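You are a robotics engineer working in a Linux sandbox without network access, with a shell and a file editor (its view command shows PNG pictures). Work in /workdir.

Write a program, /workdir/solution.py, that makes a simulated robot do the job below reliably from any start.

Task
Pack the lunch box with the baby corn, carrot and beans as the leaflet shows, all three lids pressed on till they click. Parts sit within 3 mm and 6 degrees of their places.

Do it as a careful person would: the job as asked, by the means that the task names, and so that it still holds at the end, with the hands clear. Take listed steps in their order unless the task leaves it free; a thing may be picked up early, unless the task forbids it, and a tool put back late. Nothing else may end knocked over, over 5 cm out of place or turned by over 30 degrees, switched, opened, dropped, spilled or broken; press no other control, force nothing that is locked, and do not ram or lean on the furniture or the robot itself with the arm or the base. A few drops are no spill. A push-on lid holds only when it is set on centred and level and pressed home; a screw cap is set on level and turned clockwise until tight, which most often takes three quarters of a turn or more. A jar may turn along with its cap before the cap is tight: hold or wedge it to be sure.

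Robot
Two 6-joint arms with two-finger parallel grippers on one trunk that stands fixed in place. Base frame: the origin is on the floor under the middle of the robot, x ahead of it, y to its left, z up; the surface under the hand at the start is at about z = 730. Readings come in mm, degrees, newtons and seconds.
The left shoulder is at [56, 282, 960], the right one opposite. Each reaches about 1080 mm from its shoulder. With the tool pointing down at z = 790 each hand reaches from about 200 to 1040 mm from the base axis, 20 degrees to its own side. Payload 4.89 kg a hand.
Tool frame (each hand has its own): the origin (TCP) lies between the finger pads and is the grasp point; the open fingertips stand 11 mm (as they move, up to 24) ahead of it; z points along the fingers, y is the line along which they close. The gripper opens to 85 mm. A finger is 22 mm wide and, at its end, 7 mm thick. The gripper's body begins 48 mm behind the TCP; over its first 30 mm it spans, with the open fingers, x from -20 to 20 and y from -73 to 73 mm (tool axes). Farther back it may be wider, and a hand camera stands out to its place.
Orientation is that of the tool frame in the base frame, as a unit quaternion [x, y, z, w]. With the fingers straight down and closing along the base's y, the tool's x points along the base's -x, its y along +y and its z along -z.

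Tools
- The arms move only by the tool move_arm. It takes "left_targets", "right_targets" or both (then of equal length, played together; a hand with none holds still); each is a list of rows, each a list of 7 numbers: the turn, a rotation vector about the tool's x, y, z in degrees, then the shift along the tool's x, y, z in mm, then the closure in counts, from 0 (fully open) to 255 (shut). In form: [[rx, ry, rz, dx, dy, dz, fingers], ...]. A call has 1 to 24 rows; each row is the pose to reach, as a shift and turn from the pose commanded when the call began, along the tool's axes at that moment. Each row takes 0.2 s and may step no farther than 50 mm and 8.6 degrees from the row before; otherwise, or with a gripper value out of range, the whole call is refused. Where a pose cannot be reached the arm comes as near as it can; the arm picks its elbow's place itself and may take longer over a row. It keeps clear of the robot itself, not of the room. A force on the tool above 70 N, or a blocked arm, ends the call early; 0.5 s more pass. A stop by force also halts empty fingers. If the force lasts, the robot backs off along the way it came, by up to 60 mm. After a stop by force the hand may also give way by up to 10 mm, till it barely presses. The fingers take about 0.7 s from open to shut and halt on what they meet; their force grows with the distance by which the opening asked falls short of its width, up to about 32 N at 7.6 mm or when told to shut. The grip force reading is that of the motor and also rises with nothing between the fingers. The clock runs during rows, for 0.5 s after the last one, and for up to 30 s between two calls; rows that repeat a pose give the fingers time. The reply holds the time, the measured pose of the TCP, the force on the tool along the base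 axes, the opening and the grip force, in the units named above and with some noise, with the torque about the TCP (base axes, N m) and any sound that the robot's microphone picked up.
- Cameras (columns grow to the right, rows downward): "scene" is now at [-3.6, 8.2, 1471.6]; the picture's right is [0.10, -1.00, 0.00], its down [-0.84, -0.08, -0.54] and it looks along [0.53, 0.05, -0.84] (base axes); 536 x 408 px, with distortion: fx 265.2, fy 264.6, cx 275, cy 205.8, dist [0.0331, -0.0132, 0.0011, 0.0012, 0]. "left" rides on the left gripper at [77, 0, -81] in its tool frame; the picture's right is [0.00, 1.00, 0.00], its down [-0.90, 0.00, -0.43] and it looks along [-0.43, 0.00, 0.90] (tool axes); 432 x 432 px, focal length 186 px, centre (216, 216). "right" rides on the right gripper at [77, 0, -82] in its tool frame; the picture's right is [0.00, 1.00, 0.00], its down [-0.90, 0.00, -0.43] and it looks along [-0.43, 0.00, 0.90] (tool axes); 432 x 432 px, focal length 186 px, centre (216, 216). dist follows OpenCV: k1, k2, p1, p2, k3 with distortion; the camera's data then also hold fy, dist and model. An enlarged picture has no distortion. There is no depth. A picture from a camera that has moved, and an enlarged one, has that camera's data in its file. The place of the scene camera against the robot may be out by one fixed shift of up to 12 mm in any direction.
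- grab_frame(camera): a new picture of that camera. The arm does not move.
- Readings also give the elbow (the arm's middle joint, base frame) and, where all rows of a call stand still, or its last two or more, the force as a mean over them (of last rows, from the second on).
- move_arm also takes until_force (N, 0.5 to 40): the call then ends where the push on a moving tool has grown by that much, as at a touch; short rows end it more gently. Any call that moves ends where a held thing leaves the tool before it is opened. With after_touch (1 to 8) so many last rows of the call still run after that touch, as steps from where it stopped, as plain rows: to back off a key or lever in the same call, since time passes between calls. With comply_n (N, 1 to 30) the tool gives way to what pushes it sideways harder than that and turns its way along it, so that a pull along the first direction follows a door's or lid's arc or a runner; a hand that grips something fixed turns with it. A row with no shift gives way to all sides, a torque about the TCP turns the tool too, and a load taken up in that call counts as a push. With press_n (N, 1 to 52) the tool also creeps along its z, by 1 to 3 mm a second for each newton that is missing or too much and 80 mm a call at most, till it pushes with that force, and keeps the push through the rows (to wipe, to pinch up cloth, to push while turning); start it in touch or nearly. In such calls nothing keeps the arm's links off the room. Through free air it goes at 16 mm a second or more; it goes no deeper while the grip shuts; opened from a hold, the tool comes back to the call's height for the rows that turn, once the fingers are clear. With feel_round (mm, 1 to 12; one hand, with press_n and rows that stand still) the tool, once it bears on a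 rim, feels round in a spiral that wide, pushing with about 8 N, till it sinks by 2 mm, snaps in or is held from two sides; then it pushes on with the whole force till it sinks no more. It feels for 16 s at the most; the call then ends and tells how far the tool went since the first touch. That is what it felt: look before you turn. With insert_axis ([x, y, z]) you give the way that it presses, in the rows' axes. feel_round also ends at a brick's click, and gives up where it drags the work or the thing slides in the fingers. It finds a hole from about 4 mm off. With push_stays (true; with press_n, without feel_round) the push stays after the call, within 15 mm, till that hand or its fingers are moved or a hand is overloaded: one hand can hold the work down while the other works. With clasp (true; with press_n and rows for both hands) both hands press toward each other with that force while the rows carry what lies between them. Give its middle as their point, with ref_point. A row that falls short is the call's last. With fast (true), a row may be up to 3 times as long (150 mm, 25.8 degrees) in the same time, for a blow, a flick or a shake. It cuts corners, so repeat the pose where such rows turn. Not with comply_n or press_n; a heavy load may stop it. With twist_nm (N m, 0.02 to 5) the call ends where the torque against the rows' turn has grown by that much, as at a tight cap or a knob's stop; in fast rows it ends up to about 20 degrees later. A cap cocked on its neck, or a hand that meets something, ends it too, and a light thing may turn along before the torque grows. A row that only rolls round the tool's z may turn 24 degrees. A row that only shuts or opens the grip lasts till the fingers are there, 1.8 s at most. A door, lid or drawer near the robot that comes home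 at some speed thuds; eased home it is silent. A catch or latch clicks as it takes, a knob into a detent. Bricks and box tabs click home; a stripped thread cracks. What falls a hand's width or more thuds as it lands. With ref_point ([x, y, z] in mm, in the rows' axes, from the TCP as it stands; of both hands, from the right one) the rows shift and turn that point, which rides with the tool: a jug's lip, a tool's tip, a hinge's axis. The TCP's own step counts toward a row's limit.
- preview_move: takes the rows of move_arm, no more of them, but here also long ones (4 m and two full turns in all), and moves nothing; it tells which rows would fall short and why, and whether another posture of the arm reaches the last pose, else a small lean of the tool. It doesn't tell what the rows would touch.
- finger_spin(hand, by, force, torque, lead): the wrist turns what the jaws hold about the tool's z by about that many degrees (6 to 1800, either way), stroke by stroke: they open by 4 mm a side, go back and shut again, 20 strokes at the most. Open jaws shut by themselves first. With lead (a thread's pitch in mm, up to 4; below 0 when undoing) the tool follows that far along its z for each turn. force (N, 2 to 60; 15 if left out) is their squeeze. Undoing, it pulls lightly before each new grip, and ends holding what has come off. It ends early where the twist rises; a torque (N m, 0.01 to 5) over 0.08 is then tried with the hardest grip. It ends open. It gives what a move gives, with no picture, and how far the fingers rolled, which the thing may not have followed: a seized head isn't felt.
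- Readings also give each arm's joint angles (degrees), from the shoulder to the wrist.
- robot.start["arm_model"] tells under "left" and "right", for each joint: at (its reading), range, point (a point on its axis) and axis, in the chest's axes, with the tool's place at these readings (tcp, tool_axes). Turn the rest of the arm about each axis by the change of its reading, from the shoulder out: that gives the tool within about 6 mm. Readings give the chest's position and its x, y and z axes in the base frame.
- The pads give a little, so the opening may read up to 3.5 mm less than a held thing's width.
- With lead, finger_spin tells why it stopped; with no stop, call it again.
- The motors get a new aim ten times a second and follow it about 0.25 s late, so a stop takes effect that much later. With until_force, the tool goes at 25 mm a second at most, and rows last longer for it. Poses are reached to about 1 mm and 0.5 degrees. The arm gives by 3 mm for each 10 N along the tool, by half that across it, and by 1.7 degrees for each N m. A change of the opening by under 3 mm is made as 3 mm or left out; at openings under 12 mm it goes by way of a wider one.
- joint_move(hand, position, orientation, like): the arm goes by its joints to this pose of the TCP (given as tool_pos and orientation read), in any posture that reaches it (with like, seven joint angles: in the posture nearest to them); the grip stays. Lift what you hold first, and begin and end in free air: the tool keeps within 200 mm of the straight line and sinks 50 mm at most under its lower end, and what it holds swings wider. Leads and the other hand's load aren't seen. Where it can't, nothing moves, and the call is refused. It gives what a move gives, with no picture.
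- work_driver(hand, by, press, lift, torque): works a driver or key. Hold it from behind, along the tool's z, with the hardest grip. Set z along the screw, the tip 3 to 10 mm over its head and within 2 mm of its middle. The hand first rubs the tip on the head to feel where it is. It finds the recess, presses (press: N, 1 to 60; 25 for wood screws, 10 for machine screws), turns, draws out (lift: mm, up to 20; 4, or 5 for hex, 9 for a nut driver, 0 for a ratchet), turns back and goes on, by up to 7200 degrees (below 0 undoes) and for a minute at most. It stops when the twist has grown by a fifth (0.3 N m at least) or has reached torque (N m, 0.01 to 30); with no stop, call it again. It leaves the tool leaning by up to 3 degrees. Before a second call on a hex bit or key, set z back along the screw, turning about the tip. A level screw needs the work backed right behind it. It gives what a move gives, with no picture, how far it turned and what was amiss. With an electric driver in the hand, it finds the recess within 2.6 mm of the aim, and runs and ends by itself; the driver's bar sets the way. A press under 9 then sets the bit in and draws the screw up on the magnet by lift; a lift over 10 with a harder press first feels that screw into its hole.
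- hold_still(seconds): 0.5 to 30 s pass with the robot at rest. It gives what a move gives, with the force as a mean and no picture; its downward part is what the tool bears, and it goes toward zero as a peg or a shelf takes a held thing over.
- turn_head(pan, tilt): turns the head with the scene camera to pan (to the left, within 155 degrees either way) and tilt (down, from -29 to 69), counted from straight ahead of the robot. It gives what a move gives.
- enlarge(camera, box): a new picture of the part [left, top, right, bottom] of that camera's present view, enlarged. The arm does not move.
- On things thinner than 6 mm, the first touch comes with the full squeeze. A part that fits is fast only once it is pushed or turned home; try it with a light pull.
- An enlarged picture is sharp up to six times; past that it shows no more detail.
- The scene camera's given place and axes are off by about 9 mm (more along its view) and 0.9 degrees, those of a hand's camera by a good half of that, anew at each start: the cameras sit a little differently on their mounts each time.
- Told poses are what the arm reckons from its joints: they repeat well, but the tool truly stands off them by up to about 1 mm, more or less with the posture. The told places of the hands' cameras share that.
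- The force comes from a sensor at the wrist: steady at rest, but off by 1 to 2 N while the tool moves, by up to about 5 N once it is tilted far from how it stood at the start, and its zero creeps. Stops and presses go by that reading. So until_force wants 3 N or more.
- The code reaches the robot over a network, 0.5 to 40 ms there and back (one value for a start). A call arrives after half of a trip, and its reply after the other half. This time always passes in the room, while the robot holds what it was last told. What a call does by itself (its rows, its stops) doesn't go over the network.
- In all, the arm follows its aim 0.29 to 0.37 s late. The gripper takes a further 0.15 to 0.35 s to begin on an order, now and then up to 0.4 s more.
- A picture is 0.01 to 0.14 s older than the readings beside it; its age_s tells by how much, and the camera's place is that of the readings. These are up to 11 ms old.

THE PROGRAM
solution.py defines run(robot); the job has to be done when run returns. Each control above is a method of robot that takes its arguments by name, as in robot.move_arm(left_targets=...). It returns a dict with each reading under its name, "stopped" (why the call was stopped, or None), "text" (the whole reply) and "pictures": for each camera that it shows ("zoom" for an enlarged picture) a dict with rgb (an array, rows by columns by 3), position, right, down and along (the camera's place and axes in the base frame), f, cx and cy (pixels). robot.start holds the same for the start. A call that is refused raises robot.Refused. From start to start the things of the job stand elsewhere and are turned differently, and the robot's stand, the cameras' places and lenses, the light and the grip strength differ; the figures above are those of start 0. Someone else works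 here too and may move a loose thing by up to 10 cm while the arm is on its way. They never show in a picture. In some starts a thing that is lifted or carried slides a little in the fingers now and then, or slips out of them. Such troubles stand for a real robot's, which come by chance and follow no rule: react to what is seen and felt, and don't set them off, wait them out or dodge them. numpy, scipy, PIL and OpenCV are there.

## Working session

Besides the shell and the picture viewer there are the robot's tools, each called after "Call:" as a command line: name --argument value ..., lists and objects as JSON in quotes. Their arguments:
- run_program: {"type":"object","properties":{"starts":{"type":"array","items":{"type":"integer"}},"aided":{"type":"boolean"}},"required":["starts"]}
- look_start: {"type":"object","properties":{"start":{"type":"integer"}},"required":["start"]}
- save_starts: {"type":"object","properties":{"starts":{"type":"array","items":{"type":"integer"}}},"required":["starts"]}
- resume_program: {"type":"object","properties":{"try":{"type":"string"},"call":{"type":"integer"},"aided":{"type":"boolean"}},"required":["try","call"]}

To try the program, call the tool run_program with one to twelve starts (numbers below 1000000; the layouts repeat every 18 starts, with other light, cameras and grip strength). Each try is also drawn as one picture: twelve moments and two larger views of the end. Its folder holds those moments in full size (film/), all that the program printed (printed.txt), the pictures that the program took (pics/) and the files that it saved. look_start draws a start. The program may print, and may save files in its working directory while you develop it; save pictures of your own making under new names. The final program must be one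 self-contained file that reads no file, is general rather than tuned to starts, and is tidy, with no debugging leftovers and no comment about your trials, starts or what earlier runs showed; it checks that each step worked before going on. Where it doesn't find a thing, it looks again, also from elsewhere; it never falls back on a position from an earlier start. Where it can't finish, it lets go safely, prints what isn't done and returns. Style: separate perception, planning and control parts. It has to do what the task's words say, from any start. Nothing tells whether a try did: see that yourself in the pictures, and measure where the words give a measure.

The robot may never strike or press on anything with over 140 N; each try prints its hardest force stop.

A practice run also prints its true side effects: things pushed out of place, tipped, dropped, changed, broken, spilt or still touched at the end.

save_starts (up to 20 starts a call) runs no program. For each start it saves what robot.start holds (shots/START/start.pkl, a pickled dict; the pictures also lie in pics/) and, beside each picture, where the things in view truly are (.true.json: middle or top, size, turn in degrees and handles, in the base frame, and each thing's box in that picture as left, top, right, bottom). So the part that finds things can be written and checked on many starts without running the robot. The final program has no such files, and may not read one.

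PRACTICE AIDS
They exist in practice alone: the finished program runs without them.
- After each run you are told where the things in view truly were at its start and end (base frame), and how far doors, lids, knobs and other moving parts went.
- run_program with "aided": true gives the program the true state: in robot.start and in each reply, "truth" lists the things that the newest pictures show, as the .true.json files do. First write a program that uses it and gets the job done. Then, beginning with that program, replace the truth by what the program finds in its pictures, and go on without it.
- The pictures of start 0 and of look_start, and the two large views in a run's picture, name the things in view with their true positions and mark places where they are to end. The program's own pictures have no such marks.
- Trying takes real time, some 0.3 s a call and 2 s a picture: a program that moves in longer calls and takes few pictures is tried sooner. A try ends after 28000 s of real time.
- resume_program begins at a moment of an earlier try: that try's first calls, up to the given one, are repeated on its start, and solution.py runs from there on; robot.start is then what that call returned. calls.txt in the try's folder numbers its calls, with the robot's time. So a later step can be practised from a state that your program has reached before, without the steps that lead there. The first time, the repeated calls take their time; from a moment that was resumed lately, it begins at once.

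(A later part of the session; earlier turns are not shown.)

Call:
run_program --starts '[0,1,2,3,4,5,6,7]' --aided true

```text
start 0: the program ran to its end; ended at 601 s after 552 calls; force stops 0; side effects: none; picture: runs/039_start0/film.png
truly, at the start (base frame, mm): divider middle [597.0, 55.0, 757.0], turned 0.0 degrees; divider middle [597.0, -95.0, 757.0], turned 0.0 degrees; baby corn cob middle [404.0, 251.0, 749.0], turned -67.0 degrees; carrot baton middle [475.0, 290.0, 748.0], turned 63.0 degrees; trimmed bean middle [585.0, 401.0, 735.0], turned 0.0 degrees; baby corn cob middle [542.0, 195.0, 749.0], turned 171.0 degrees; carrot baton middle [361.0, 390.0, 745.0], turned 76.0 degrees; trimmed bean middle [360.0, 41.0, 747.0], turned -57.0 degrees; baby corn cob middle [672.0, 286.0, 749.0], turned 27.0 degrees; carrot baton middle [367.0, -61.0, 748.0], turned -82.0 degrees; trimmed bean middle [455.0, 382.0, 747.0], turned -128.0 degrees; sauce pot middle [319.0, -265.0, 748.0], turned -138.0 degrees; short chopstick middle [365.0, -295.0, 754.0], turned -90.0 degrees; short chopstick middle [405.0, -295.0, 754.0], turned -90.0 degrees; sauce pot lid middle [449.0, -344.0, 748.0], turned 179.0 degrees; lunch box lid middle [646.0, -342.0, 752.0], turned 7.0 degrees
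truly, at the end (base frame, mm): divider middle [474.0, 20.0, 765.0], turned 90.0 degrees; divider middle [479.0, 9.0, 748.0], turned 137.0 degrees; baby corn cob middle [404.0, 251.0, 749.0], turned -67.0 degrees; carrot baton middle [475.0, 290.0, 748.0], turned 63.0 degrees; trimmed bean middle [585.0, 401.0, 735.0], turned 0.0 degrees; baby corn cob middle [542.0, 195.0, 749.0], turned 171.0 degrees; carrot baton middle [361.0, 391.0, 745.0], turned 76.0 degrees; trimmed bean middle [360.0, 41.0, 747.0], turned -57.0 degrees; baby corn cob middle [672.0, 286.0, 749.0], turned 27.0 degrees; carrot baton middle [367.0, -61.0, 748.0], turned -82.0 degrees; trimmed bean middle [455.0, 383.0, 746.0], turned -128.0 degrees; sauce pot middle [319.0, -265.0, 748.0], turned -138.0 degrees; short chopstick middle [365.0, -295.0, 754.0], turned -90.0 degrees; short chopstick middle [405.0, -295.0, 754.0], turned -90.0 degrees; sauce pot lid middle [449.0, -344.0, 748.0], turned 179.0 degrees; lunch box lid middle [646.0, -342.0, 752.0], turned 7.0 degrees
thick
DROP 0.8
114 dropped
135 the fingers missed the divider
190 the fingers missed the divider
210 the fingers missed the divider
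229 the fingers missed the divider
248 the fingers missed the divider
354 the fingers missed the divider
374 the fingers missed the divider
394 the fingers missed the divider
414 the fingers missed the divider
433 the fingers missed the divider
452 the fingers missed the divider
472 the fingers missed the divider
491 the fingers missed the divider
510 the fingers missed the divider
529 the fingers missed the divider
549 Giving up: the fingers missed the divider
552 Not done: divider, baby corn, baby corn, baby corn

start 1: the program ran to its end; ended at 702 s after 555 calls; force stops 0; side effects: none; picture: runs/039_start1/film.png
truly, at the start (base frame, mm): divider middle [647.0, 5.0, 757.0], turned 0.0 degrees; divider middle [647.0, -145.0, 757.0], turned 0.0 degrees; baby corn cob middle [727.0, 203.0, 748.0], turned -138.0 degrees; carrot baton middle [733.0, 304.0, 745.0], turned 133.0 degrees; trimmed bean middle [435.0, 232.0, 747.0], turned 112.0 degrees; baby corn cob middle [723.0, -33.0, 749.0], turned 54.0 degrees; carrot baton middle [410.0, 42.0, 748.0], turned -40.0 degrees; trimmed bean middle [366.0, 197.0, 735.0], turned -104.0 degrees; baby corn cob middle [627.0, 147.0, 749.0], turned 69.0 degrees; carrot baton middle [400.0, -96.0, 748.0], turned 44.0 degrees; trimmed bean middle [583.0, 347.0, 743.0], turned -105.0 degrees; sauce pot middle [707.0, -190.0, 753.0], turned 43.0 degrees; short chopstick middle [415.0, -345.0, 754.0], turned -90.0 degrees; short chopstick middle [455.0, -345.0, 754.0], turned -90.0 degrees; sauce pot lid middle [503.0, -320.0, 748.0], turned -90.0 degrees; lunch box lid middle [663.0, -345.0, 752.0], turned -90.0 degrees
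truly, at the end (base frame, mm): divider middle [524.0, -80.0, 761.0], turned 90.0 degrees; divider middle [524.0, -30.0, 761.0], turned -90.0 degrees; baby corn cob middle [524.0, -16.0, 753.0], turned -1.0 degrees; carrot baton middle [734.0, 304.0, 745.0], turned 133.0 degrees; trimmed bean middle [435.0, 232.0, 747.0], turned 113.0 degrees; baby corn cob middle [524.0, 17.0, 753.0], turned -1.0 degrees; carrot baton middle [410.0, 42.0, 748.0], turned -40.0 degrees; trimmed bean middle [366.0, 197.0, 735.0], turned -104.0 degrees; baby corn cob middle [523.0, 0.0, 753.0], turned 0.0 degrees; carrot baton middle [400.0, -96.0, 748.0], turned 44.0 degrees; trimmed bean middle [583.0, 347.0, 743.0], turned -105.0 degrees; sauce pot middle [707.0, -190.0, 753.0], turned 43.0 degrees; short chopstick middle [415.0, -345.0, 754.0], turned -90.0 degrees; short chopstick middle [455.0, -345.0, 754.0], turned -90.0 degrees; sauce pot lid middle [503.0, -320.0, 748.0], turned -90.0 degrees; lunch box lid middle [663.0, -345.0, 752.0], turned -90.0 degrees
tip
DROP 0.14
92 dropped
112 the fingers missed the divider
172 the fingers missed the divider
192 the fingers missed the divider
213 the fingers missed the divider
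233 the fingers could not get at the divider
255 the fingers could not get at the divider
277 the fingers could not get at the divider
296 the fingers missed the divider
316 the fingers missed the divider
337 the fingers could not get at the divider
356 the fingers missed the divider
375 the fingers could not get at the divider
DROP 0.78
396 dropped
555 The lunch box is packed and all three lids clicked.

start 2: the program ran to its end; ended at 656 s after 496 calls; force stops 0; side effects: none; picture: runs/039_start2/film.png
truly, at the start (base frame, mm): divider middle [597.0, -45.0, 757.0], turned 0.0 degrees; divider middle [597.0, -195.0, 757.0], turned 0.0 degrees; baby corn cob middle [642.0, 231.0, 749.0], turned 56.0 degrees; carrot baton middle [632.0, 125.0, 748.0], turned -70.0 degrees; trimmed bean middle [440.0, 259.0, 747.0], turned 2.0 degrees; baby corn cob middle [551.0, 137.0, 749.0], turned -149.0 degrees; carrot baton middle [534.0, 285.0, 747.0], turned -111.0 degrees; trimmed bean middle [377.0, 207.0, 747.0], turned 12.0 degrees; baby corn cob middle [697.0, 7.0, 737.0], turned 79.0 degrees; carrot baton middle [343.0, -81.0, 748.0], turned -68.0 degrees; trimmed bean middle [434.0, 148.0, 747.0], turned -35.0 degrees; sauce pot middle [339.0, -217.0, 753.0], turned 109.0 degrees; short chopstick middle [365.0, -395.0, 754.0], turned -90.0 degrees; short chopstick middle [405.0, -395.0, 754.0], turned -90.0 degrees; sauce pot lid middle [453.0, -370.0, 748.0], turned -90.0 degrees; lunch box lid middle [613.0, -395.0, 752.0], turned -90.0 degrees
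truly, at the end (base frame, mm): divider middle [558.0, -83.0, 744.0], turned -55.0 degrees; divider middle [474.0, -80.0, 761.0], turned 90.0 degrees; baby corn cob middle [642.0, 231.0, 749.0], turned 56.0 degrees; carrot baton middle [632.0, 125.0, 748.0], turned -70.0 degrees; trimmed bean middle [440.0, 259.0, 747.0], turned 2.0 degrees; baby corn cob middle [551.0, 137.0, 749.0], turned -149.0 degrees; carrot baton middle [534.0, 286.0, 746.0], turned -112.0 degrees; trimmed bean middle [377.0, 207.0, 747.0], turned 12.0 degrees; baby corn cob middle [697.0, 7.0, 737.0], turned 79.0 degrees; carrot baton middle [343.0, -81.0, 748.0], turned -68.0 degrees; trimmed bean middle [434.0, 148.0, 747.0], turned -35.0 degrees; sauce pot middle [339.0, -217.0, 753.0], turned 109.0 degrees; short chopstick middle [365.0, -395.0, 754.0], turned -90.0 degrees; short chopstick middle [405.0, -395.0, 754.0], turned -90.0 degrees; sauce pot lid middle [453.0, -370.0, 748.0], turned -90.0 degrees; lunch box lid middle [613.0, -395.0, 752.0], turned -90.0 degrees
tip
TURN -30
98 the divider does not go in
115 the divider does not go in
122 the divider has to be taken afresh
DROP 0.4
176 dropped
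204 the fingers could not get at the divider
228 the fingers could not get at the divider
252 the fingers could not get at the divider
277 the fingers could not get at the divider
297 the fingers could not get at the divider
316 the fingers could not get at the divider
338 the fingers could not get at the divider
361 the fingers could not get at the divider
383 the fingers could not get at the divider
406 the fingers could not get at the divider
426 the fingers could not get at the divider
450 the fingers could not get at the divider
471 the fingers could not get at the divider
493 Giving up: the fingers could not get at the divider
496 Not done: divider, baby corn, baby corn, baby corn

start 3: the program ran to its end; ended at 373 s after 359 calls; force stops 0; side effects: none; picture: runs/039_start3/film.png
truly, at the start (base frame, mm): divider middle [747.0, 105.0, 757.0], turned 0.0 degrees; divider middle [747.0, -45.0, 757.0], turned 0.0 degrees; baby corn cob middle [735.0, 405.0, 749.0], turned -122.0 degrees; carrot baton middle [541.0, 232.0, 748.0], turned -103.0 degrees; trimmed bean middle [512.0, 310.0, 747.0], turned 32.0 degrees; baby corn cob middle [843.0, 415.0, 743.0], turned 39.0 degrees; carrot baton middle [776.0, 311.0, 748.0], turned -144.0 degrees; trimmed bean middle [522.0, 415.0, 747.0], turned 156.0 degrees; baby corn cob middle [646.0, 176.0, 749.0], turned -144.0 degrees; carrot baton middle [487.0, 92.0, 748.0], turned 89.0 degrees; trimmed bean middle [608.0, 445.0, 744.0], turned 102.0 degrees; sauce pot middle [490.0, 4.0, 753.0], turned 0.0 degrees; short chopstick middle [515.0, -245.0, 754.0], turned -90.0 degrees; short chopstick middle [555.0, -245.0, 754.0], turned -90.0 degrees; sauce pot lid middle [603.0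, -220.0, 748.0], turned -90.0 degrees; lunch box lid middle [792.0, -319.0, 752.0], turned 68.0 degrees
truly, at the end (base frame, mm): divider middle [697.0, 73.0, 773.0], turned 0.0 degrees; divider middle [612.0, -111.0, 757.0], turned -89.0 degrees; baby corn cob middle [735.0, 405.0, 749.0], turned -122.0 degrees; carrot baton middle [541.0, 232.0, 748.0], turned -103.0 degrees; trimmed bean middle [512.0, 310.0, 747.0], turned 32.0 degrees; baby corn cob middle [843.0, 415.0, 743.0], turned 40.0 degrees; carrot baton middle [776.0, 311.0, 748.0], turned -144.0 degrees; trimmed bean middle [522.0, 415.0, 747.0], turned 156.0 degrees; baby corn cob middle [646.0, 176.0, 749.0], turned -144.0 degrees; carrot baton middle [487.0, 92.0, 748.0], turned 89.0 degrees; trimmed bean middle [608.0, 445.0, 744.0], turned 102.0 degrees; sauce pot middle [490.0, 4.0, 753.0], turned 0.0 degrees; short chopstick middle [515.0, -245.0, 754.0], turned -90.0 degrees; short chopstick middle [555.0, -245.0, 754.0], turned -90.0 degrees; sauce pot lid middle [603.0, -220.0, 748.0], turned -90.0 degrees; lunch box lid middle [792.0, -319.0, 752.0], turned 68.0 degrees
tip
DROP 0.61
89 dropped
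133 the fingers missed the divider
158 the divider hangs askew in the fingers
166 the divider has to be taken afresh
190 the divider hangs askew in the fingers
198 the divider has to be taken afresh
222 the divider hangs askew in the fingers
230 the divider has to be taken afresh
254 the divider hangs askew in the fingers
262 the divider has to be taken afresh
286 the divider hangs askew in the fingers
294 the divider has to be taken afresh
318 the divider hangs askew in the fingers
326 the divider has to be taken afresh
350 Giving up: the divider hangs askew in the fingers
359 Not done: divider, divider, baby corn, baby corn, baby corn

start 4: the program ran to its end; ended at 563 s after 423 calls; force stops 0; side effects: none; picture: runs/039_start4/film.png
truly, at the start (base frame, mm): divider middle [547.0, 55.0, 757.0], turned 0.0 degrees; divider middle [547.0, -95.0, 757.0], turned 0.0 degrees; baby corn cob middle [537.0, 362.0, 749.0], turned 106.0 degrees; carrot baton middle [604.0, 278.0, 748.0], turned -98.0 degrees; trimmed bean middle [430.0, 394.0, 744.0], turned 96.0 degrees; baby corn cob middle [352.0, 213.0, 749.0], turned 59.0 degrees; carrot baton middle [553.0, 199.0, 748.0], turned -118.0 degrees; trimmed bean middle [630.0, 381.0, 735.0], turned -88.0 degrees; baby corn cob middle [289.0, -46.0, 749.0], turned 82.0 degrees; carrot baton middle [636.0, 135.0, 744.0], turned -116.0 degrees; trimmed bean middle [331.0, 349.0, 747.0], turned -29.0 degrees; sauce pot middle [329.0, -138.0, 753.0], turned -84.0 degrees; short chopstick middle [315.0, -295.0, 754.0], turned -90.0 degrees; short chopstick middle [355.0, -295.0, 754.0], turned -90.0 degrees; sauce pot lid middle [403.0, -270.0, 748.0], turned -90.0 degrees; lunch box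 lid middle [588.0, -378.0, 752.0], turned -113.0 degrees
truly, at the end (base frame, mm): divider middle [425.0, 19.0, 761.0], turned 90.0 degrees; divider middle [425.0, -32.0, 761.0], turned 90.0 degrees; baby corn cob middle [424.0, 66.0, 753.0], turned -1.0 degrees; carrot baton middle [604.0, 278.0, 748.0], turned -98.0 degrees; trimmed bean middle [430.0, 394.0, 744.0], turned 96.0 degrees; baby corn cob middle [425.0, 50.0, 753.0], turned 0.0 degrees; carrot baton middle [553.0, 199.0, 748.0], turned -118.0 degrees; trimmed bean middle [630.0, 381.0, 735.0], turned -88.0 degrees; baby corn cob middle [428.0, 33.0, 753.0], turned 2.0 degrees; carrot baton middle [637.0, 135.0, 743.0], turned -115.0 degrees; trimmed bean middle [331.0, 349.0, 747.0], turned -29.0 degrees; sauce pot middle [329.0, -138.0, 753.0], turned -84.0 degrees; short chopstick middle [315.0, -295.0, 754.0], turned -90.0 degrees; short chopstick middle [355.0, -295.0, 754.0], turned -90.0 degrees; sauce pot lid middle [403.0, -270.0, 748.0], turned -90.0 degrees; lunch box lid middle [588.0, -378.0, 752.0], turned -113.0 degrees
thick
TURN -30
111 the divider does not go in
126 the divider does not go in
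133 the divider has to be taken afresh
DROP 0.27
182 dropped
206 the fingers could not get at the divider
229 the fingers could not get at the divider
251 the fingers could not get at the divider
272 the fingers could not get at the divider
423 The lunch box is packed and all three lids clicked.

start 5: the program ran to its end; ended at 768 s after 623 calls; force stops 0; side effects: none; picture: runs/039_start5/film.png
truly, at the start (base frame, mm): divider middle [747.0, 55.0, 757.0], turned 0.0 degrees; divider middle [747.0, -95.0, 757.0], turned 0.0 degrees; baby corn cob middle [809.0, 243.0, 749.0], turned 85.0 degrees; carrot baton middle [756.0, 395.0, 745.0], turned -112.0 degrees; trimmed bean middle [748.0, 237.0, 747.0], turned -121.0 degrees; baby corn cob middle [512.0, 390.0, 737.0], turned 4.0 degrees; carrot baton middle [652.0, 369.0, 748.0], turned -46.0 degrees; trimmed bean middle [602.0, 141.0, 747.0], turned -169.0 degrees; baby corn cob middle [523.0, 282.0, 749.0], turned 81.0 degrees; carrot baton middle [476.0, 73.0, 745.0], turned -72.0 degrees; trimmed bean middle [794.0, -17.0, 747.0], turned -45.0 degrees; sauce pot middle [513.0, -115.0, 753.0], turned -47.0 degrees; short chopstick middle [515.0, -295.0, 754.0], turned -90.0 degrees; short chopstick middle [555.0, -295.0, 754.0], turned -90.0 degrees; sauce pot lid middle [603.0, -270.0, 748.0], turned -90.0 degrees; lunch box lid middle [765.0, -341.0, 752.0], turned -83.0 degrees
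truly, at the end (base frame, mm): divider middle [650.0, 13.0, 748.0], turned 8.0 degrees; divider middle [632.0, 22.0, 765.0], turned -92.0 degrees; baby corn cob middle [809.0, 243.0, 749.0], turned 85.0 degrees; carrot baton middle [756.0, 396.0, 744.0], turned -112.0 degrees; trimmed bean middle [748.0, 237.0, 747.0], turned -121.0 degrees; baby corn cob middle [512.0, 390.0, 737.0], turned 4.0 degrees; carrot baton middle [652.0, 369.0, 748.0], turned -47.0 degrees; trimmed bean middle [602.0, 141.0, 747.0], turned -169.0 degrees; baby corn cob middle [523.0, 282.0, 749.0], turned 81.0 degrees; carrot baton middle [474.0, 73.0, 744.0], turned -74.0 degrees; trimmed bean middle [794.0, -17.0, 747.0], turned -45.0 degrees; sauce pot middle [513.0, -115.0, 753.0], turned -47.0 degrees; short chopstick middle [515.0, -295.0, 754.0], turned -90.0 degrees; short chopstick middle [555.0, -295.0, 754.0], turned -90.0 degrees; sauce pot lid middle [603.0, -270.0, 748.0], turned -90.0 degrees; lunch box lid middle [765.0, -341.0, 752.0], turned -83.0 degrees
tip
DROP 0.66
93 dropped
137 the fingers missed the divider
173 the divider does not go in
190 the divider does not go in
197 the divider has to be taken afresh
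233 the divider does not go in
250 the divider does not go in
257 the divider has to be taken afresh
290 the divider does not go in
344 the fingers missed the divider
363 the fingers missed the divider
383 the fingers missed the divider
403 the fingers missed the divider
423 the fingers missed the divider
442 the fingers missed the divider
461 the fingers missed the divider
481 the fingers missed the divider
501 the fingers missed the divider
521 the fingers missed the divider
541 the fingers missed the divider
562 the fingers missed the divider
581 the fingers missed the divider
601 the fingers missed the divider
620 Giving up: the fingers missed the divider
623 Not done: divider, baby corn, baby corn, baby corn

start 6: the program ran to its end; ended at 431 s after 446 calls; force stops 0; side effects: none; picture: runs/039_start6/film.png
truly, at the start (base frame, mm): divider middle [597.0, 5.0, 757.0], turned 0.0 degrees; divider middle [597.0, -145.0, 757.0], turned 0.0 degrees; baby corn cob middle [701.0, 161.0, 737.0], turned -124.0 degrees; carrot baton middle [411.0, 107.0, 748.0], turned 86.0 degrees; trimmed bean middle [346.0, 159.0, 747.0], turned -44.0 degrees; baby corn cob middle [656.0, -100.0, 749.0], turned 73.0 degrees; carrot baton middle [497.0, 332.0, 748.0], turned 103.0 degrees; trimmed bean middle [601.0, 325.0, 747.0], turned -17.0 degrees; baby corn cob middle [647.0, 24.0, 749.0], turned 123.0 degrees; carrot baton middle [480.0, 111.0, 748.0], turned 82.0 degrees; trimmed bean middle [320.0, 28.0, 735.0], turned 86.0 degrees; sauce pot middle [372.0, -165.0, 753.0], turned 88.0 degrees; short chopstick middle [365.0, -345.0, 754.0], turned -90.0 degrees; short chopstick middle [405.0, -345.0, 754.0], turned -90.0 degrees; sauce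 pot lid middle [453.0, -320.0, 748.0], turned -90.0 degrees; lunch box lid middle [600.0, -397.0, 752.0], turned 85.0 degrees
truly, at the end (base frame, mm): divider middle [556.0, 21.0, 744.0], turned 117.0 degrees; divider middle [474.0, -29.0, 761.0], turned -90.0 degrees; baby corn cob middle [701.0, 161.0, 737.0], turned -124.0 degrees; carrot baton middle [411.0, 107.0, 748.0], turned 86.0 degrees; trimmed bean middle [346.0, 159.0, 747.0], turned -44.0 degrees; baby corn cob middle [656.0, -100.0, 749.0], turned 73.0 degrees; carrot baton middle [497.0, 332.0, 748.0], turned 103.0 degrees; trimmed bean middle [601.0, 325.0, 747.0], turned -17.0 degrees; baby corn cob middle [647.0, 24.0, 749.0], turned 123.0 degrees; carrot baton middle [480.0, 111.0, 748.0], turned 82.0 degrees; trimmed bean middle [320.0, 28.0, 735.0], turned 86.0 degrees; sauce pot middle [372.0, -165.0, 753.0], turned 88.0 degrees; short chopstick middle [365.0, -345.0, 754.0], turned -90.0 degrees; short chopstick middle [405.0, -345.0, 754.0], turned -90.0 degrees; sauce pot lid middle [453.0, -320.0, 748.0], turned -90.0 degrees; lunch box lid middle [600.0, -397.0, 752.0], turned 85.0 degrees
tip
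DROP 0.21
86 dropped
105 the fingers missed the divider
125 row 6 (right): the held thing left the tool
176 the fingers missed the divider
196 the fingers missed the divider
215 the fingers missed the divider
234 the fingers missed the divider
253 the fingers missed the divider
272 the fingers missed the divider
291 the fingers missed the divider
310 the fingers missed the divider
329 the fingers missed the divider
348 the fingers missed the divider
367 the fingers missed the divider
386 the fingers missed the divider
405 the fingers missed the divider
424 the fingers missed the divider
443 Giving up: the fingers missed the divider
446 Not done: divider, baby corn, baby corn, baby corn

start 7: the program ran to its end; ended at 614 s after 481 calls; force stops 0; side effects: none; picture: runs/039_start7/film.png
truly, at the start (base frame, mm): divider middle [547.0, 55.0, 757.0], turned 0.0 degrees; divider middle [547.0, -95.0, 757.0], turned 0.0 degrees; baby corn cob middle [309.0, 147.0, 749.0], turned -160.0 degrees; carrot baton middle [444.0, 358.0, 748.0], turned 99.0 degrees; trimmed bean middle [548.0, 196.0, 747.0], turned -170.0 degrees; baby corn cob middle [604.0, 18.0, 749.0], turned -134.0 degrees; carrot baton middle [633.0, 378.0, 736.0], turned 131.0 degrees; trimmed bean middle [509.0, 356.0, 747.0], turned -35.0 degrees; baby corn cob middle [586.0, 146.0, 749.0], turned -3.0 degrees; carrot baton middle [288.0, -8.0, 748.0], turned -83.0 degrees; trimmed bean middle [304.0, 410.0, 735.0], turned -151.0 degrees; sauce pot middle [285.0, -134.0, 753.0], turned 53.0 degrees; short chopstick middle [315.0, -295.0, 754.0], turned -90.0 degrees; short chopstick middle [355.0, -295.0, 754.0], turned -90.0 degrees; sauce pot lid middle [403.0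, -270.0, 748.0], turned -90.0 degrees; lunch box lid middle [563.0, -295.0, 752.0], turned -90.0 degrees
truly, at the end (base frame, mm): divider middle [428.0, 21.0, 761.0], turned 89.0 degrees; divider middle [531.0, -92.0, 751.0], turned -180.0 degrees; baby corn cob middle [309.0, 147.0, 749.0], turned -160.0 degrees; carrot baton middle [444.0, 358.0, 748.0], turned 99.0 degrees; trimmed bean middle [548.0, 196.0, 747.0], turned -170.0 degrees; baby corn cob middle [604.0, 18.0, 749.0], turned -134.0 degrees; carrot baton middle [633.0, 378.0, 736.0], turned 131.0 degrees; trimmed bean middle [509.0, 356.0, 747.0], turned -35.0 degrees; baby corn cob middle [586.0, 146.0, 749.0], turned -3.0 degrees; carrot baton middle [288.0, -8.0, 748.0], turned -83.0 degrees; trimmed bean middle [304.0, 410.0, 735.0], turned -151.0 degrees; sauce pot middle [285.0, -134.0, 753.0], turned 53.0 degrees; short chopstick middle [315.0, -295.0, 754.0], turned -90.0 degrees; short chopstick middle [355.0, -295.0, 754.0], turned -90.0 degrees; sauce pot lid middle [403.0, -270.0, 748.0], turned -90.0 degrees; lunch box lid middle [563.0, -295.0, 752.0], turned -90.0 degrees
thick
TURN 6
106 the divider does not go in
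123 the divider does not go in
130 the divider has to be taken afresh
DROP 0.7
179 row 6 (right): the held thing left the tool
203 the fingers could not get at the divider
228 the fingers could not get at the divider
249 the fingers could not get at the divider
268 the fingers could not get at the divider
289 the fingers could not get at the divider
311 the fingers could not get at the divider
332 the fingers could not get at the divider
352 the fingers could not get at the divider
372 the fingers could not get at the divider
391 the fingers could not get at the divider
413 the fingers could not get at the divider
436 the fingers could not get at the divider
456 the fingers could not get at the divider
478 Giving up: the fingers could not get at the divider
481 Not done: divider, baby corn, baby corn, baby corn
```

```bash
cd /workdir && wc -l src/* && cat src/00_head* src/05_parts*
```

```text
   80 src/00_head.py
  167 src/05_parts.py
  354 src/10_perception.py
  373 src/20_planning.py
  269 src/30_control.py
  503 src/40_task.py
 1746 total
"""Packs the lunch box as its leaflet shows and presses the three lids on till they click.

Units are mm, degrees and newtons. A pose is a 4x4 matrix in the base frame. The pose of a
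hand is that of its tool turned upright: z points away from the fingers, which close along y,
and the camera rides on the -x side.
"""
import re
from collections import Counter
from contextlib import suppress
from copy import copy
from dataclasses import dataclass
from itertools import combinations, groupby, islice, product

import cv2
import numpy as np
from scipy import ndimage
from scipy.optimize import least_squares
from scipy.spatial.transform import Rotation


class Setback(Exception):
    """A step did not work; it may work when it is tried afresh."""


# ---------------------------------------------------------------------------------- geometry

def frame(x=0.0, y=0.0, z=0.0, yaw=0.0, pitch=0.0, roll=0.0):
    """The pose with this origin, turned about z, then its own y, then its own x."""
    angles = np.radians([yaw, pitch, roll])
    (ca, cb, cc), (sa, sb, sc) = np.cos(angles), np.sin(angles)
    return np.array([[ca * cb, ca * sb * sc - sa * cc, ca * sb * cc + sa * sc, x],
                     [sa * cb, sa * sb * sc + ca * cc, sa * sb * cc - ca * sc, y],
                     [-sb, cb * sc, cb * cc, z],
                     [0.0, 0.0, 0.0, 1.0]])


def coords(pose):
    """The six arguments of frame() that give this pose."""
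    angles = [np.arctan2(pose[1, 0], pose[0, 0]), -np.arcsin(np.clip(pose[2, 0], -1, 1)),
              np.arctan2(pose[2, 1], pose[2, 2])]
    return np.r_[pose[:3, 3], np.degrees(angles)]


def inverse(pose):
    return np.linalg.inv(pose)


def apply(pose, points):
    return np.asarray(points) @ pose[:3, :3].T + pose[:3, 3]


def raised(pose, by):
    return frame(z=by) @ pose


def at_height(pose, z):
    return raised(pose, z - pose[2, 3])


def levelled(pose):
    return frame(*coords(pose)[:4])


def tilt(pose):
    return float(np.degrees(np.arccos(np.clip(pose[2, 2], -1, 1))))


def apart(a, b):
    """The level distance between two poses."""
    return float(np.hypot(*(a[:2, 3] - b[:2, 3])))


def wrapped(angle, period=360.0):
    return (angle + period / 2) % period - period / 2


HALF_TURN = frame(yaw=180)
UPRIGHT = frame(pitch=180)      # from a tool's frame to its hand's, and back


# ------------------------------------------------------------------- the parts and their places

TABLE_Z, BOARD_Z, RIM_Z = 730.0, 742.0, 786.0
FULL_OPENING = 85.2
LET_GO = 4.0                    # the fingers open by this much to let a part go
CAMERA_SPOT = (-77.0, 0.0, 81.0)
PARTITION_Y = -54.5


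def slab(length, width, bottom, top, corner=0.0):
    """The corner points of an upright block, its upright edges rounded with this radius."""
    ring = [(sx * (length / 2 - corner) + corner * np.cos(angle),
             sy * (width / 2 - corner) + corner * np.sin(angle))
            for quarter, (sx, sy) in enumerate([(1, 1), (-1, 1), (-1, -1), (1, -1)])
            for angle in np.radians(90 * quarter + np.linspace(0, 90, 4 if corner else 1))]
    return np.array([(x, y, z) for z in (bottom, top) for x, y in ring])


def bevelled(length, width, height, bevel):
    return np.vstack([slab(length, width, bevel - height / 2, height / 2 - bevel),
                      slab(length - 2 * bevel, width - 2 * bevel, -height / 2, height / 2)])


def turned(profile, sides=12):
    """Points on a body that is round about x; the profile holds pairs of x and radius."""
    angles = np.arange(sides) * 2 * np.pi / sides
    return np.array([(x, r * np.cos(a), r * np.sin(a)) for x, r in profile for a in angles])


def tapered(length, thick, thin):
    """Points on a stick along x whose section is a square with blunt corners."""
    section = np.vstack([slab(0, 1, -0.35, 0.35), slab(0, 0.7, -0.5, 0.5)])
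    return np.vstack([section * thick - (length / 2, 0, 0), section * thin + (length / 2, 0, 0)])


def disc(profile):
    """Points on a body that is round about z."""
    return turned(profile, 36)[:, [1, 2, 0]]


@dataclass(frozen=True, eq=False)
class Kind:
    """A sort of thing. Its origin is its middle, and the fingers take it across its y.

    A block is given by the x and y of its middle, the z of its top, its length and its width.
    """
    name: str
    tint: str
    size: tuple
    shape: np.ndarray       # points whose outline is what a camera sees in that tint
    spread: tuple           # how far its z, yaw, pitch and roll may lie from a first guess
    period: float = 180.0   # it looks the same after this turn about z
    dim_foot: bool = False  # only its top edges show sharply
    fringe: "Kind" = None   # a second outline of it, in another tint
    girth: float = 0.0      # the opening of fingers that hold it
    taper: float = 0.0      # how much less that is for each mm ahead of its middle
    bite: float = 0.0       # the z down to which the fingertips take it
    lever: float = 0.0      # it is taken this far from its middle
    skid: float = 0.0       # let go at a slant, it skids ahead by this times the slant's square
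    rolls: bool = False     # its section is an octagon
    body: tuple = ()        # its blocks, unless it is a single one
    holder: tuple = ()      # the blocks of the rack or rest in which it is laid out
    perch: float = 0.0      # how far above the board that holds it

    @property
    def round(self):
        return self.size[0] == self.size[1]

    @property
    def food(self):
        return self in FOODS

    @property
    def postures(self):
        """The kinds as which it may be found."""
        return (DIVIDER, FLAT_DIVIDER) if self.name == DIVIDER.name else (self,)

    @property
    def overhang(self):
        """How far it sticks out from the fingers that hold it."""
        return self.size[0] / 2 + self.lever

    @property
    def face(self):
        """The width of the face on which it lies."""
        return self.width_at(self.girth / 2)

    def width_at(self, z):
        return min(self.girth, np.sqrt(2) * self.girth - 2 * z) if self.rolls else self.girth

    @property
    def blocks(self):
        if self.rolls:
            return [(0, 0, z, self.size[0], self.width_at(z)) for z in np.linspace(0.2, 0.5, 4) * self.girth]
        return self.body or [(0, 0, self.size[2] / 2, *self.size[:2])]

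    @property
    def resting_z(self):
        return BOARD_Z + self.perch + self.size[2] / 2


BOARD = Kind("board", "wood", (340, 800, 12), slab(337, 797, 6, 6), (0, 20, 0, 0))
BOX = Kind("box", "teal", (106, 206, 44), slab(106.3, 206.3, -19, 21.6, 6), (15, 20, 0, 0), dim_foot=True,
           body=((0, 0, -18, 106, 206), (0, PARTITION_Y, 12, 100, 3), (0, -78, -6, 50, 44),
                 (51.5, 0, 22, 3, 206), (-51.5, 0, 22, 3, 206), (0, 101.5, 22, 106, 3), (0, -101.5, 22, 106, 3)))
SHUT_BOX = Kind("shut box", "pale teal", BOX.size, np.vstack([BOX.shape, slab(106, 206, 23, 26)]), BOX.spread,
                dim_foot=True)
DIVIDER = Kind("divider", "white", (99, 3.6, 31), slab(99, 4, -15.5, 15.5), (0.5, 20, 0.5, 1),
               dim_foot=True, girth=3.6, bite=-0.5, holder=((0, 0, -3.5, 60, 15),))
FLAT_DIVIDER = Kind("divider", "white", (99, 31, 3.6), slab(99, 31, -1.8, 1.8), (6, 20, 10, 15),
                    girth=31, bite=-0.9, lever=30)
CORN = Kind("baby corn", "yellow", (82, 14.5, 14.4),
            turned([(-41, 6.5), (-37, 7.8), (-10, 7.7), (20, 6.4), (36, 5.1), (41, 2.1)]), (6, 20, 15, 0),
            period=360, girth=14.4, taper=0.08, bite=-2.5, lever=30, skid=0.0044, rolls=True)
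CARROT = Kind("carrot", "orange", (78, 12, 12), bevelled(78, 12, 12, 0.7), (6, 20, 15, 5),
              girth=12, bite=-0.5, lever=30)
BEAN = Kind("bean", "green", (80, 10.5, 10), turned([(-40, 5.25), (40, 5.25)]), (6, 20, 15, 0),
            girth=10.2, bite=-2.2, lever=30, rolls=True)
POT_WALL = Kind("wall of the sauce pot", "white", (41, 41, 23), disc([(-11.5, 20.6), (11.5, 20.6)]), ())
POT = Kind("sauce pot", "rim", (41, 41, 23), disc([(11.5, 19.2)]), (6, 0, 20, 20), fringe=POT_WALL,
           girth=41, bite=2.5)
POT_LID = Kind("sauce pot lid", "red", (41, 41, 12), disc([(-6, 17.2), (-1, 20.6), (6, 20.6)]),
               (6, 0, 15, 15), girth=41, bite=-1)
LID_PLATE = Kind("plate of the box lid", "pale teal", (206, 106, 4), slab(206, 106, -5.5, -1.5), ())
LID = Kind("box lid", "deep teal", (206, 106, 21), slab(184, 29, -1.5, 10.5), (4, 20, 4, 4), dim_foot=True,
           fringe=LID_PLATE, girth=29, bite=1,
           body=((0, 0, -1.5, 206, 106), (0, 13.1, 10.5, 184, 2.8), (0, -13.1, 10.5, 184, 2.8),
                 (90.6, 0, 10.5, 2.8, 29), (-90.6, 0, 10.5, 2.8, 29)))
CHOPSTICK = Kind("chopstick", "red", (170, 6.5, 7), tapered(170.3, 7.8, 5.5), (6, 20, 4, 0),
                 period=360, girth=6.5, bite=-3.2, rolls=True,
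                 holder=((54, 0, -3.5, 10, 40), (-54, 0, -3.5, 10, 40)), perch=8)
COVER_CORE = Kind("core of the cover", "deep teal", (190, 35.6, 14), slab(189.4, 35.2, -7, 7), (), dim_foot=True)
COVER = Kind("chopstick cover", "teal", (190, 35.6, 14), slab(190, 35.6, -7, 7), (4, 20, 3, 1), dim_foot=True,
             fringe=COVER_CORE, girth=35.6, bite=-4)
FOODS = (CORN, CARROT, BEAN)


@dataclass(frozen=True, eq=False)
class Place:
    """Where the leaflet puts a part: in the frame of the box, or of the part at its base."""
    kind: Kind
    pose: np.ndarray
    vantage: tuple          # from this far back, to the side and up, the hand sees both part and place
    entry: float = 0.0      # the depth to which it is guided in; a part without one is laid in a row
    clicks: bool = False
    base: "Place" = None


def row(kind, middle, pitch):
    """Three pieces side by side on the box's floor; the middle one goes in last."""
    return [Place(kind, frame(0, middle + side * pitch, kind.size[2] / 2 - 18), (0, -48 - side * pitch, 65))
            for side in (1, -1, 0)]


POT_PLACE = Place(POT, frame(0, -78, -6.5, yaw=-90), (-45, 0, 85), entry=40)
LID_PLACE = Place(LID, frame(z=27.5, yaw=90), (0, 120, 30), entry=6, clicks=True)
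LEAFLET = [
    *(Place(DIVIDER, frame(0, y, -2.5), (35, 0, 75), entry=40) for y in (40, -10)),
    *row(CORN, 70.9, 17.2 - 0.9),   # a little closer than drawn, so the middle cob cannot roll far
    *row(CARROT, 14.8, 14.0),
    *row(BEAN, -32.6, 12.4),
    POT_PLACE,
    Place(POT_LID, frame(z=12.5), (55, 0, 45), entry=22, clicks=True, base=POT_PLACE),
    LID_PLACE,
    *(Place(CHOPSTICK, frame(0, y, 3.5, yaw=180), (0, 35, 50), base=LID_PLACE) for y in (4.7, -4.7)),
    Place(COVER, frame(z=6.5), (0, 95, 30), entry=12, clicks=True, base=LID_PLACE),
]
```

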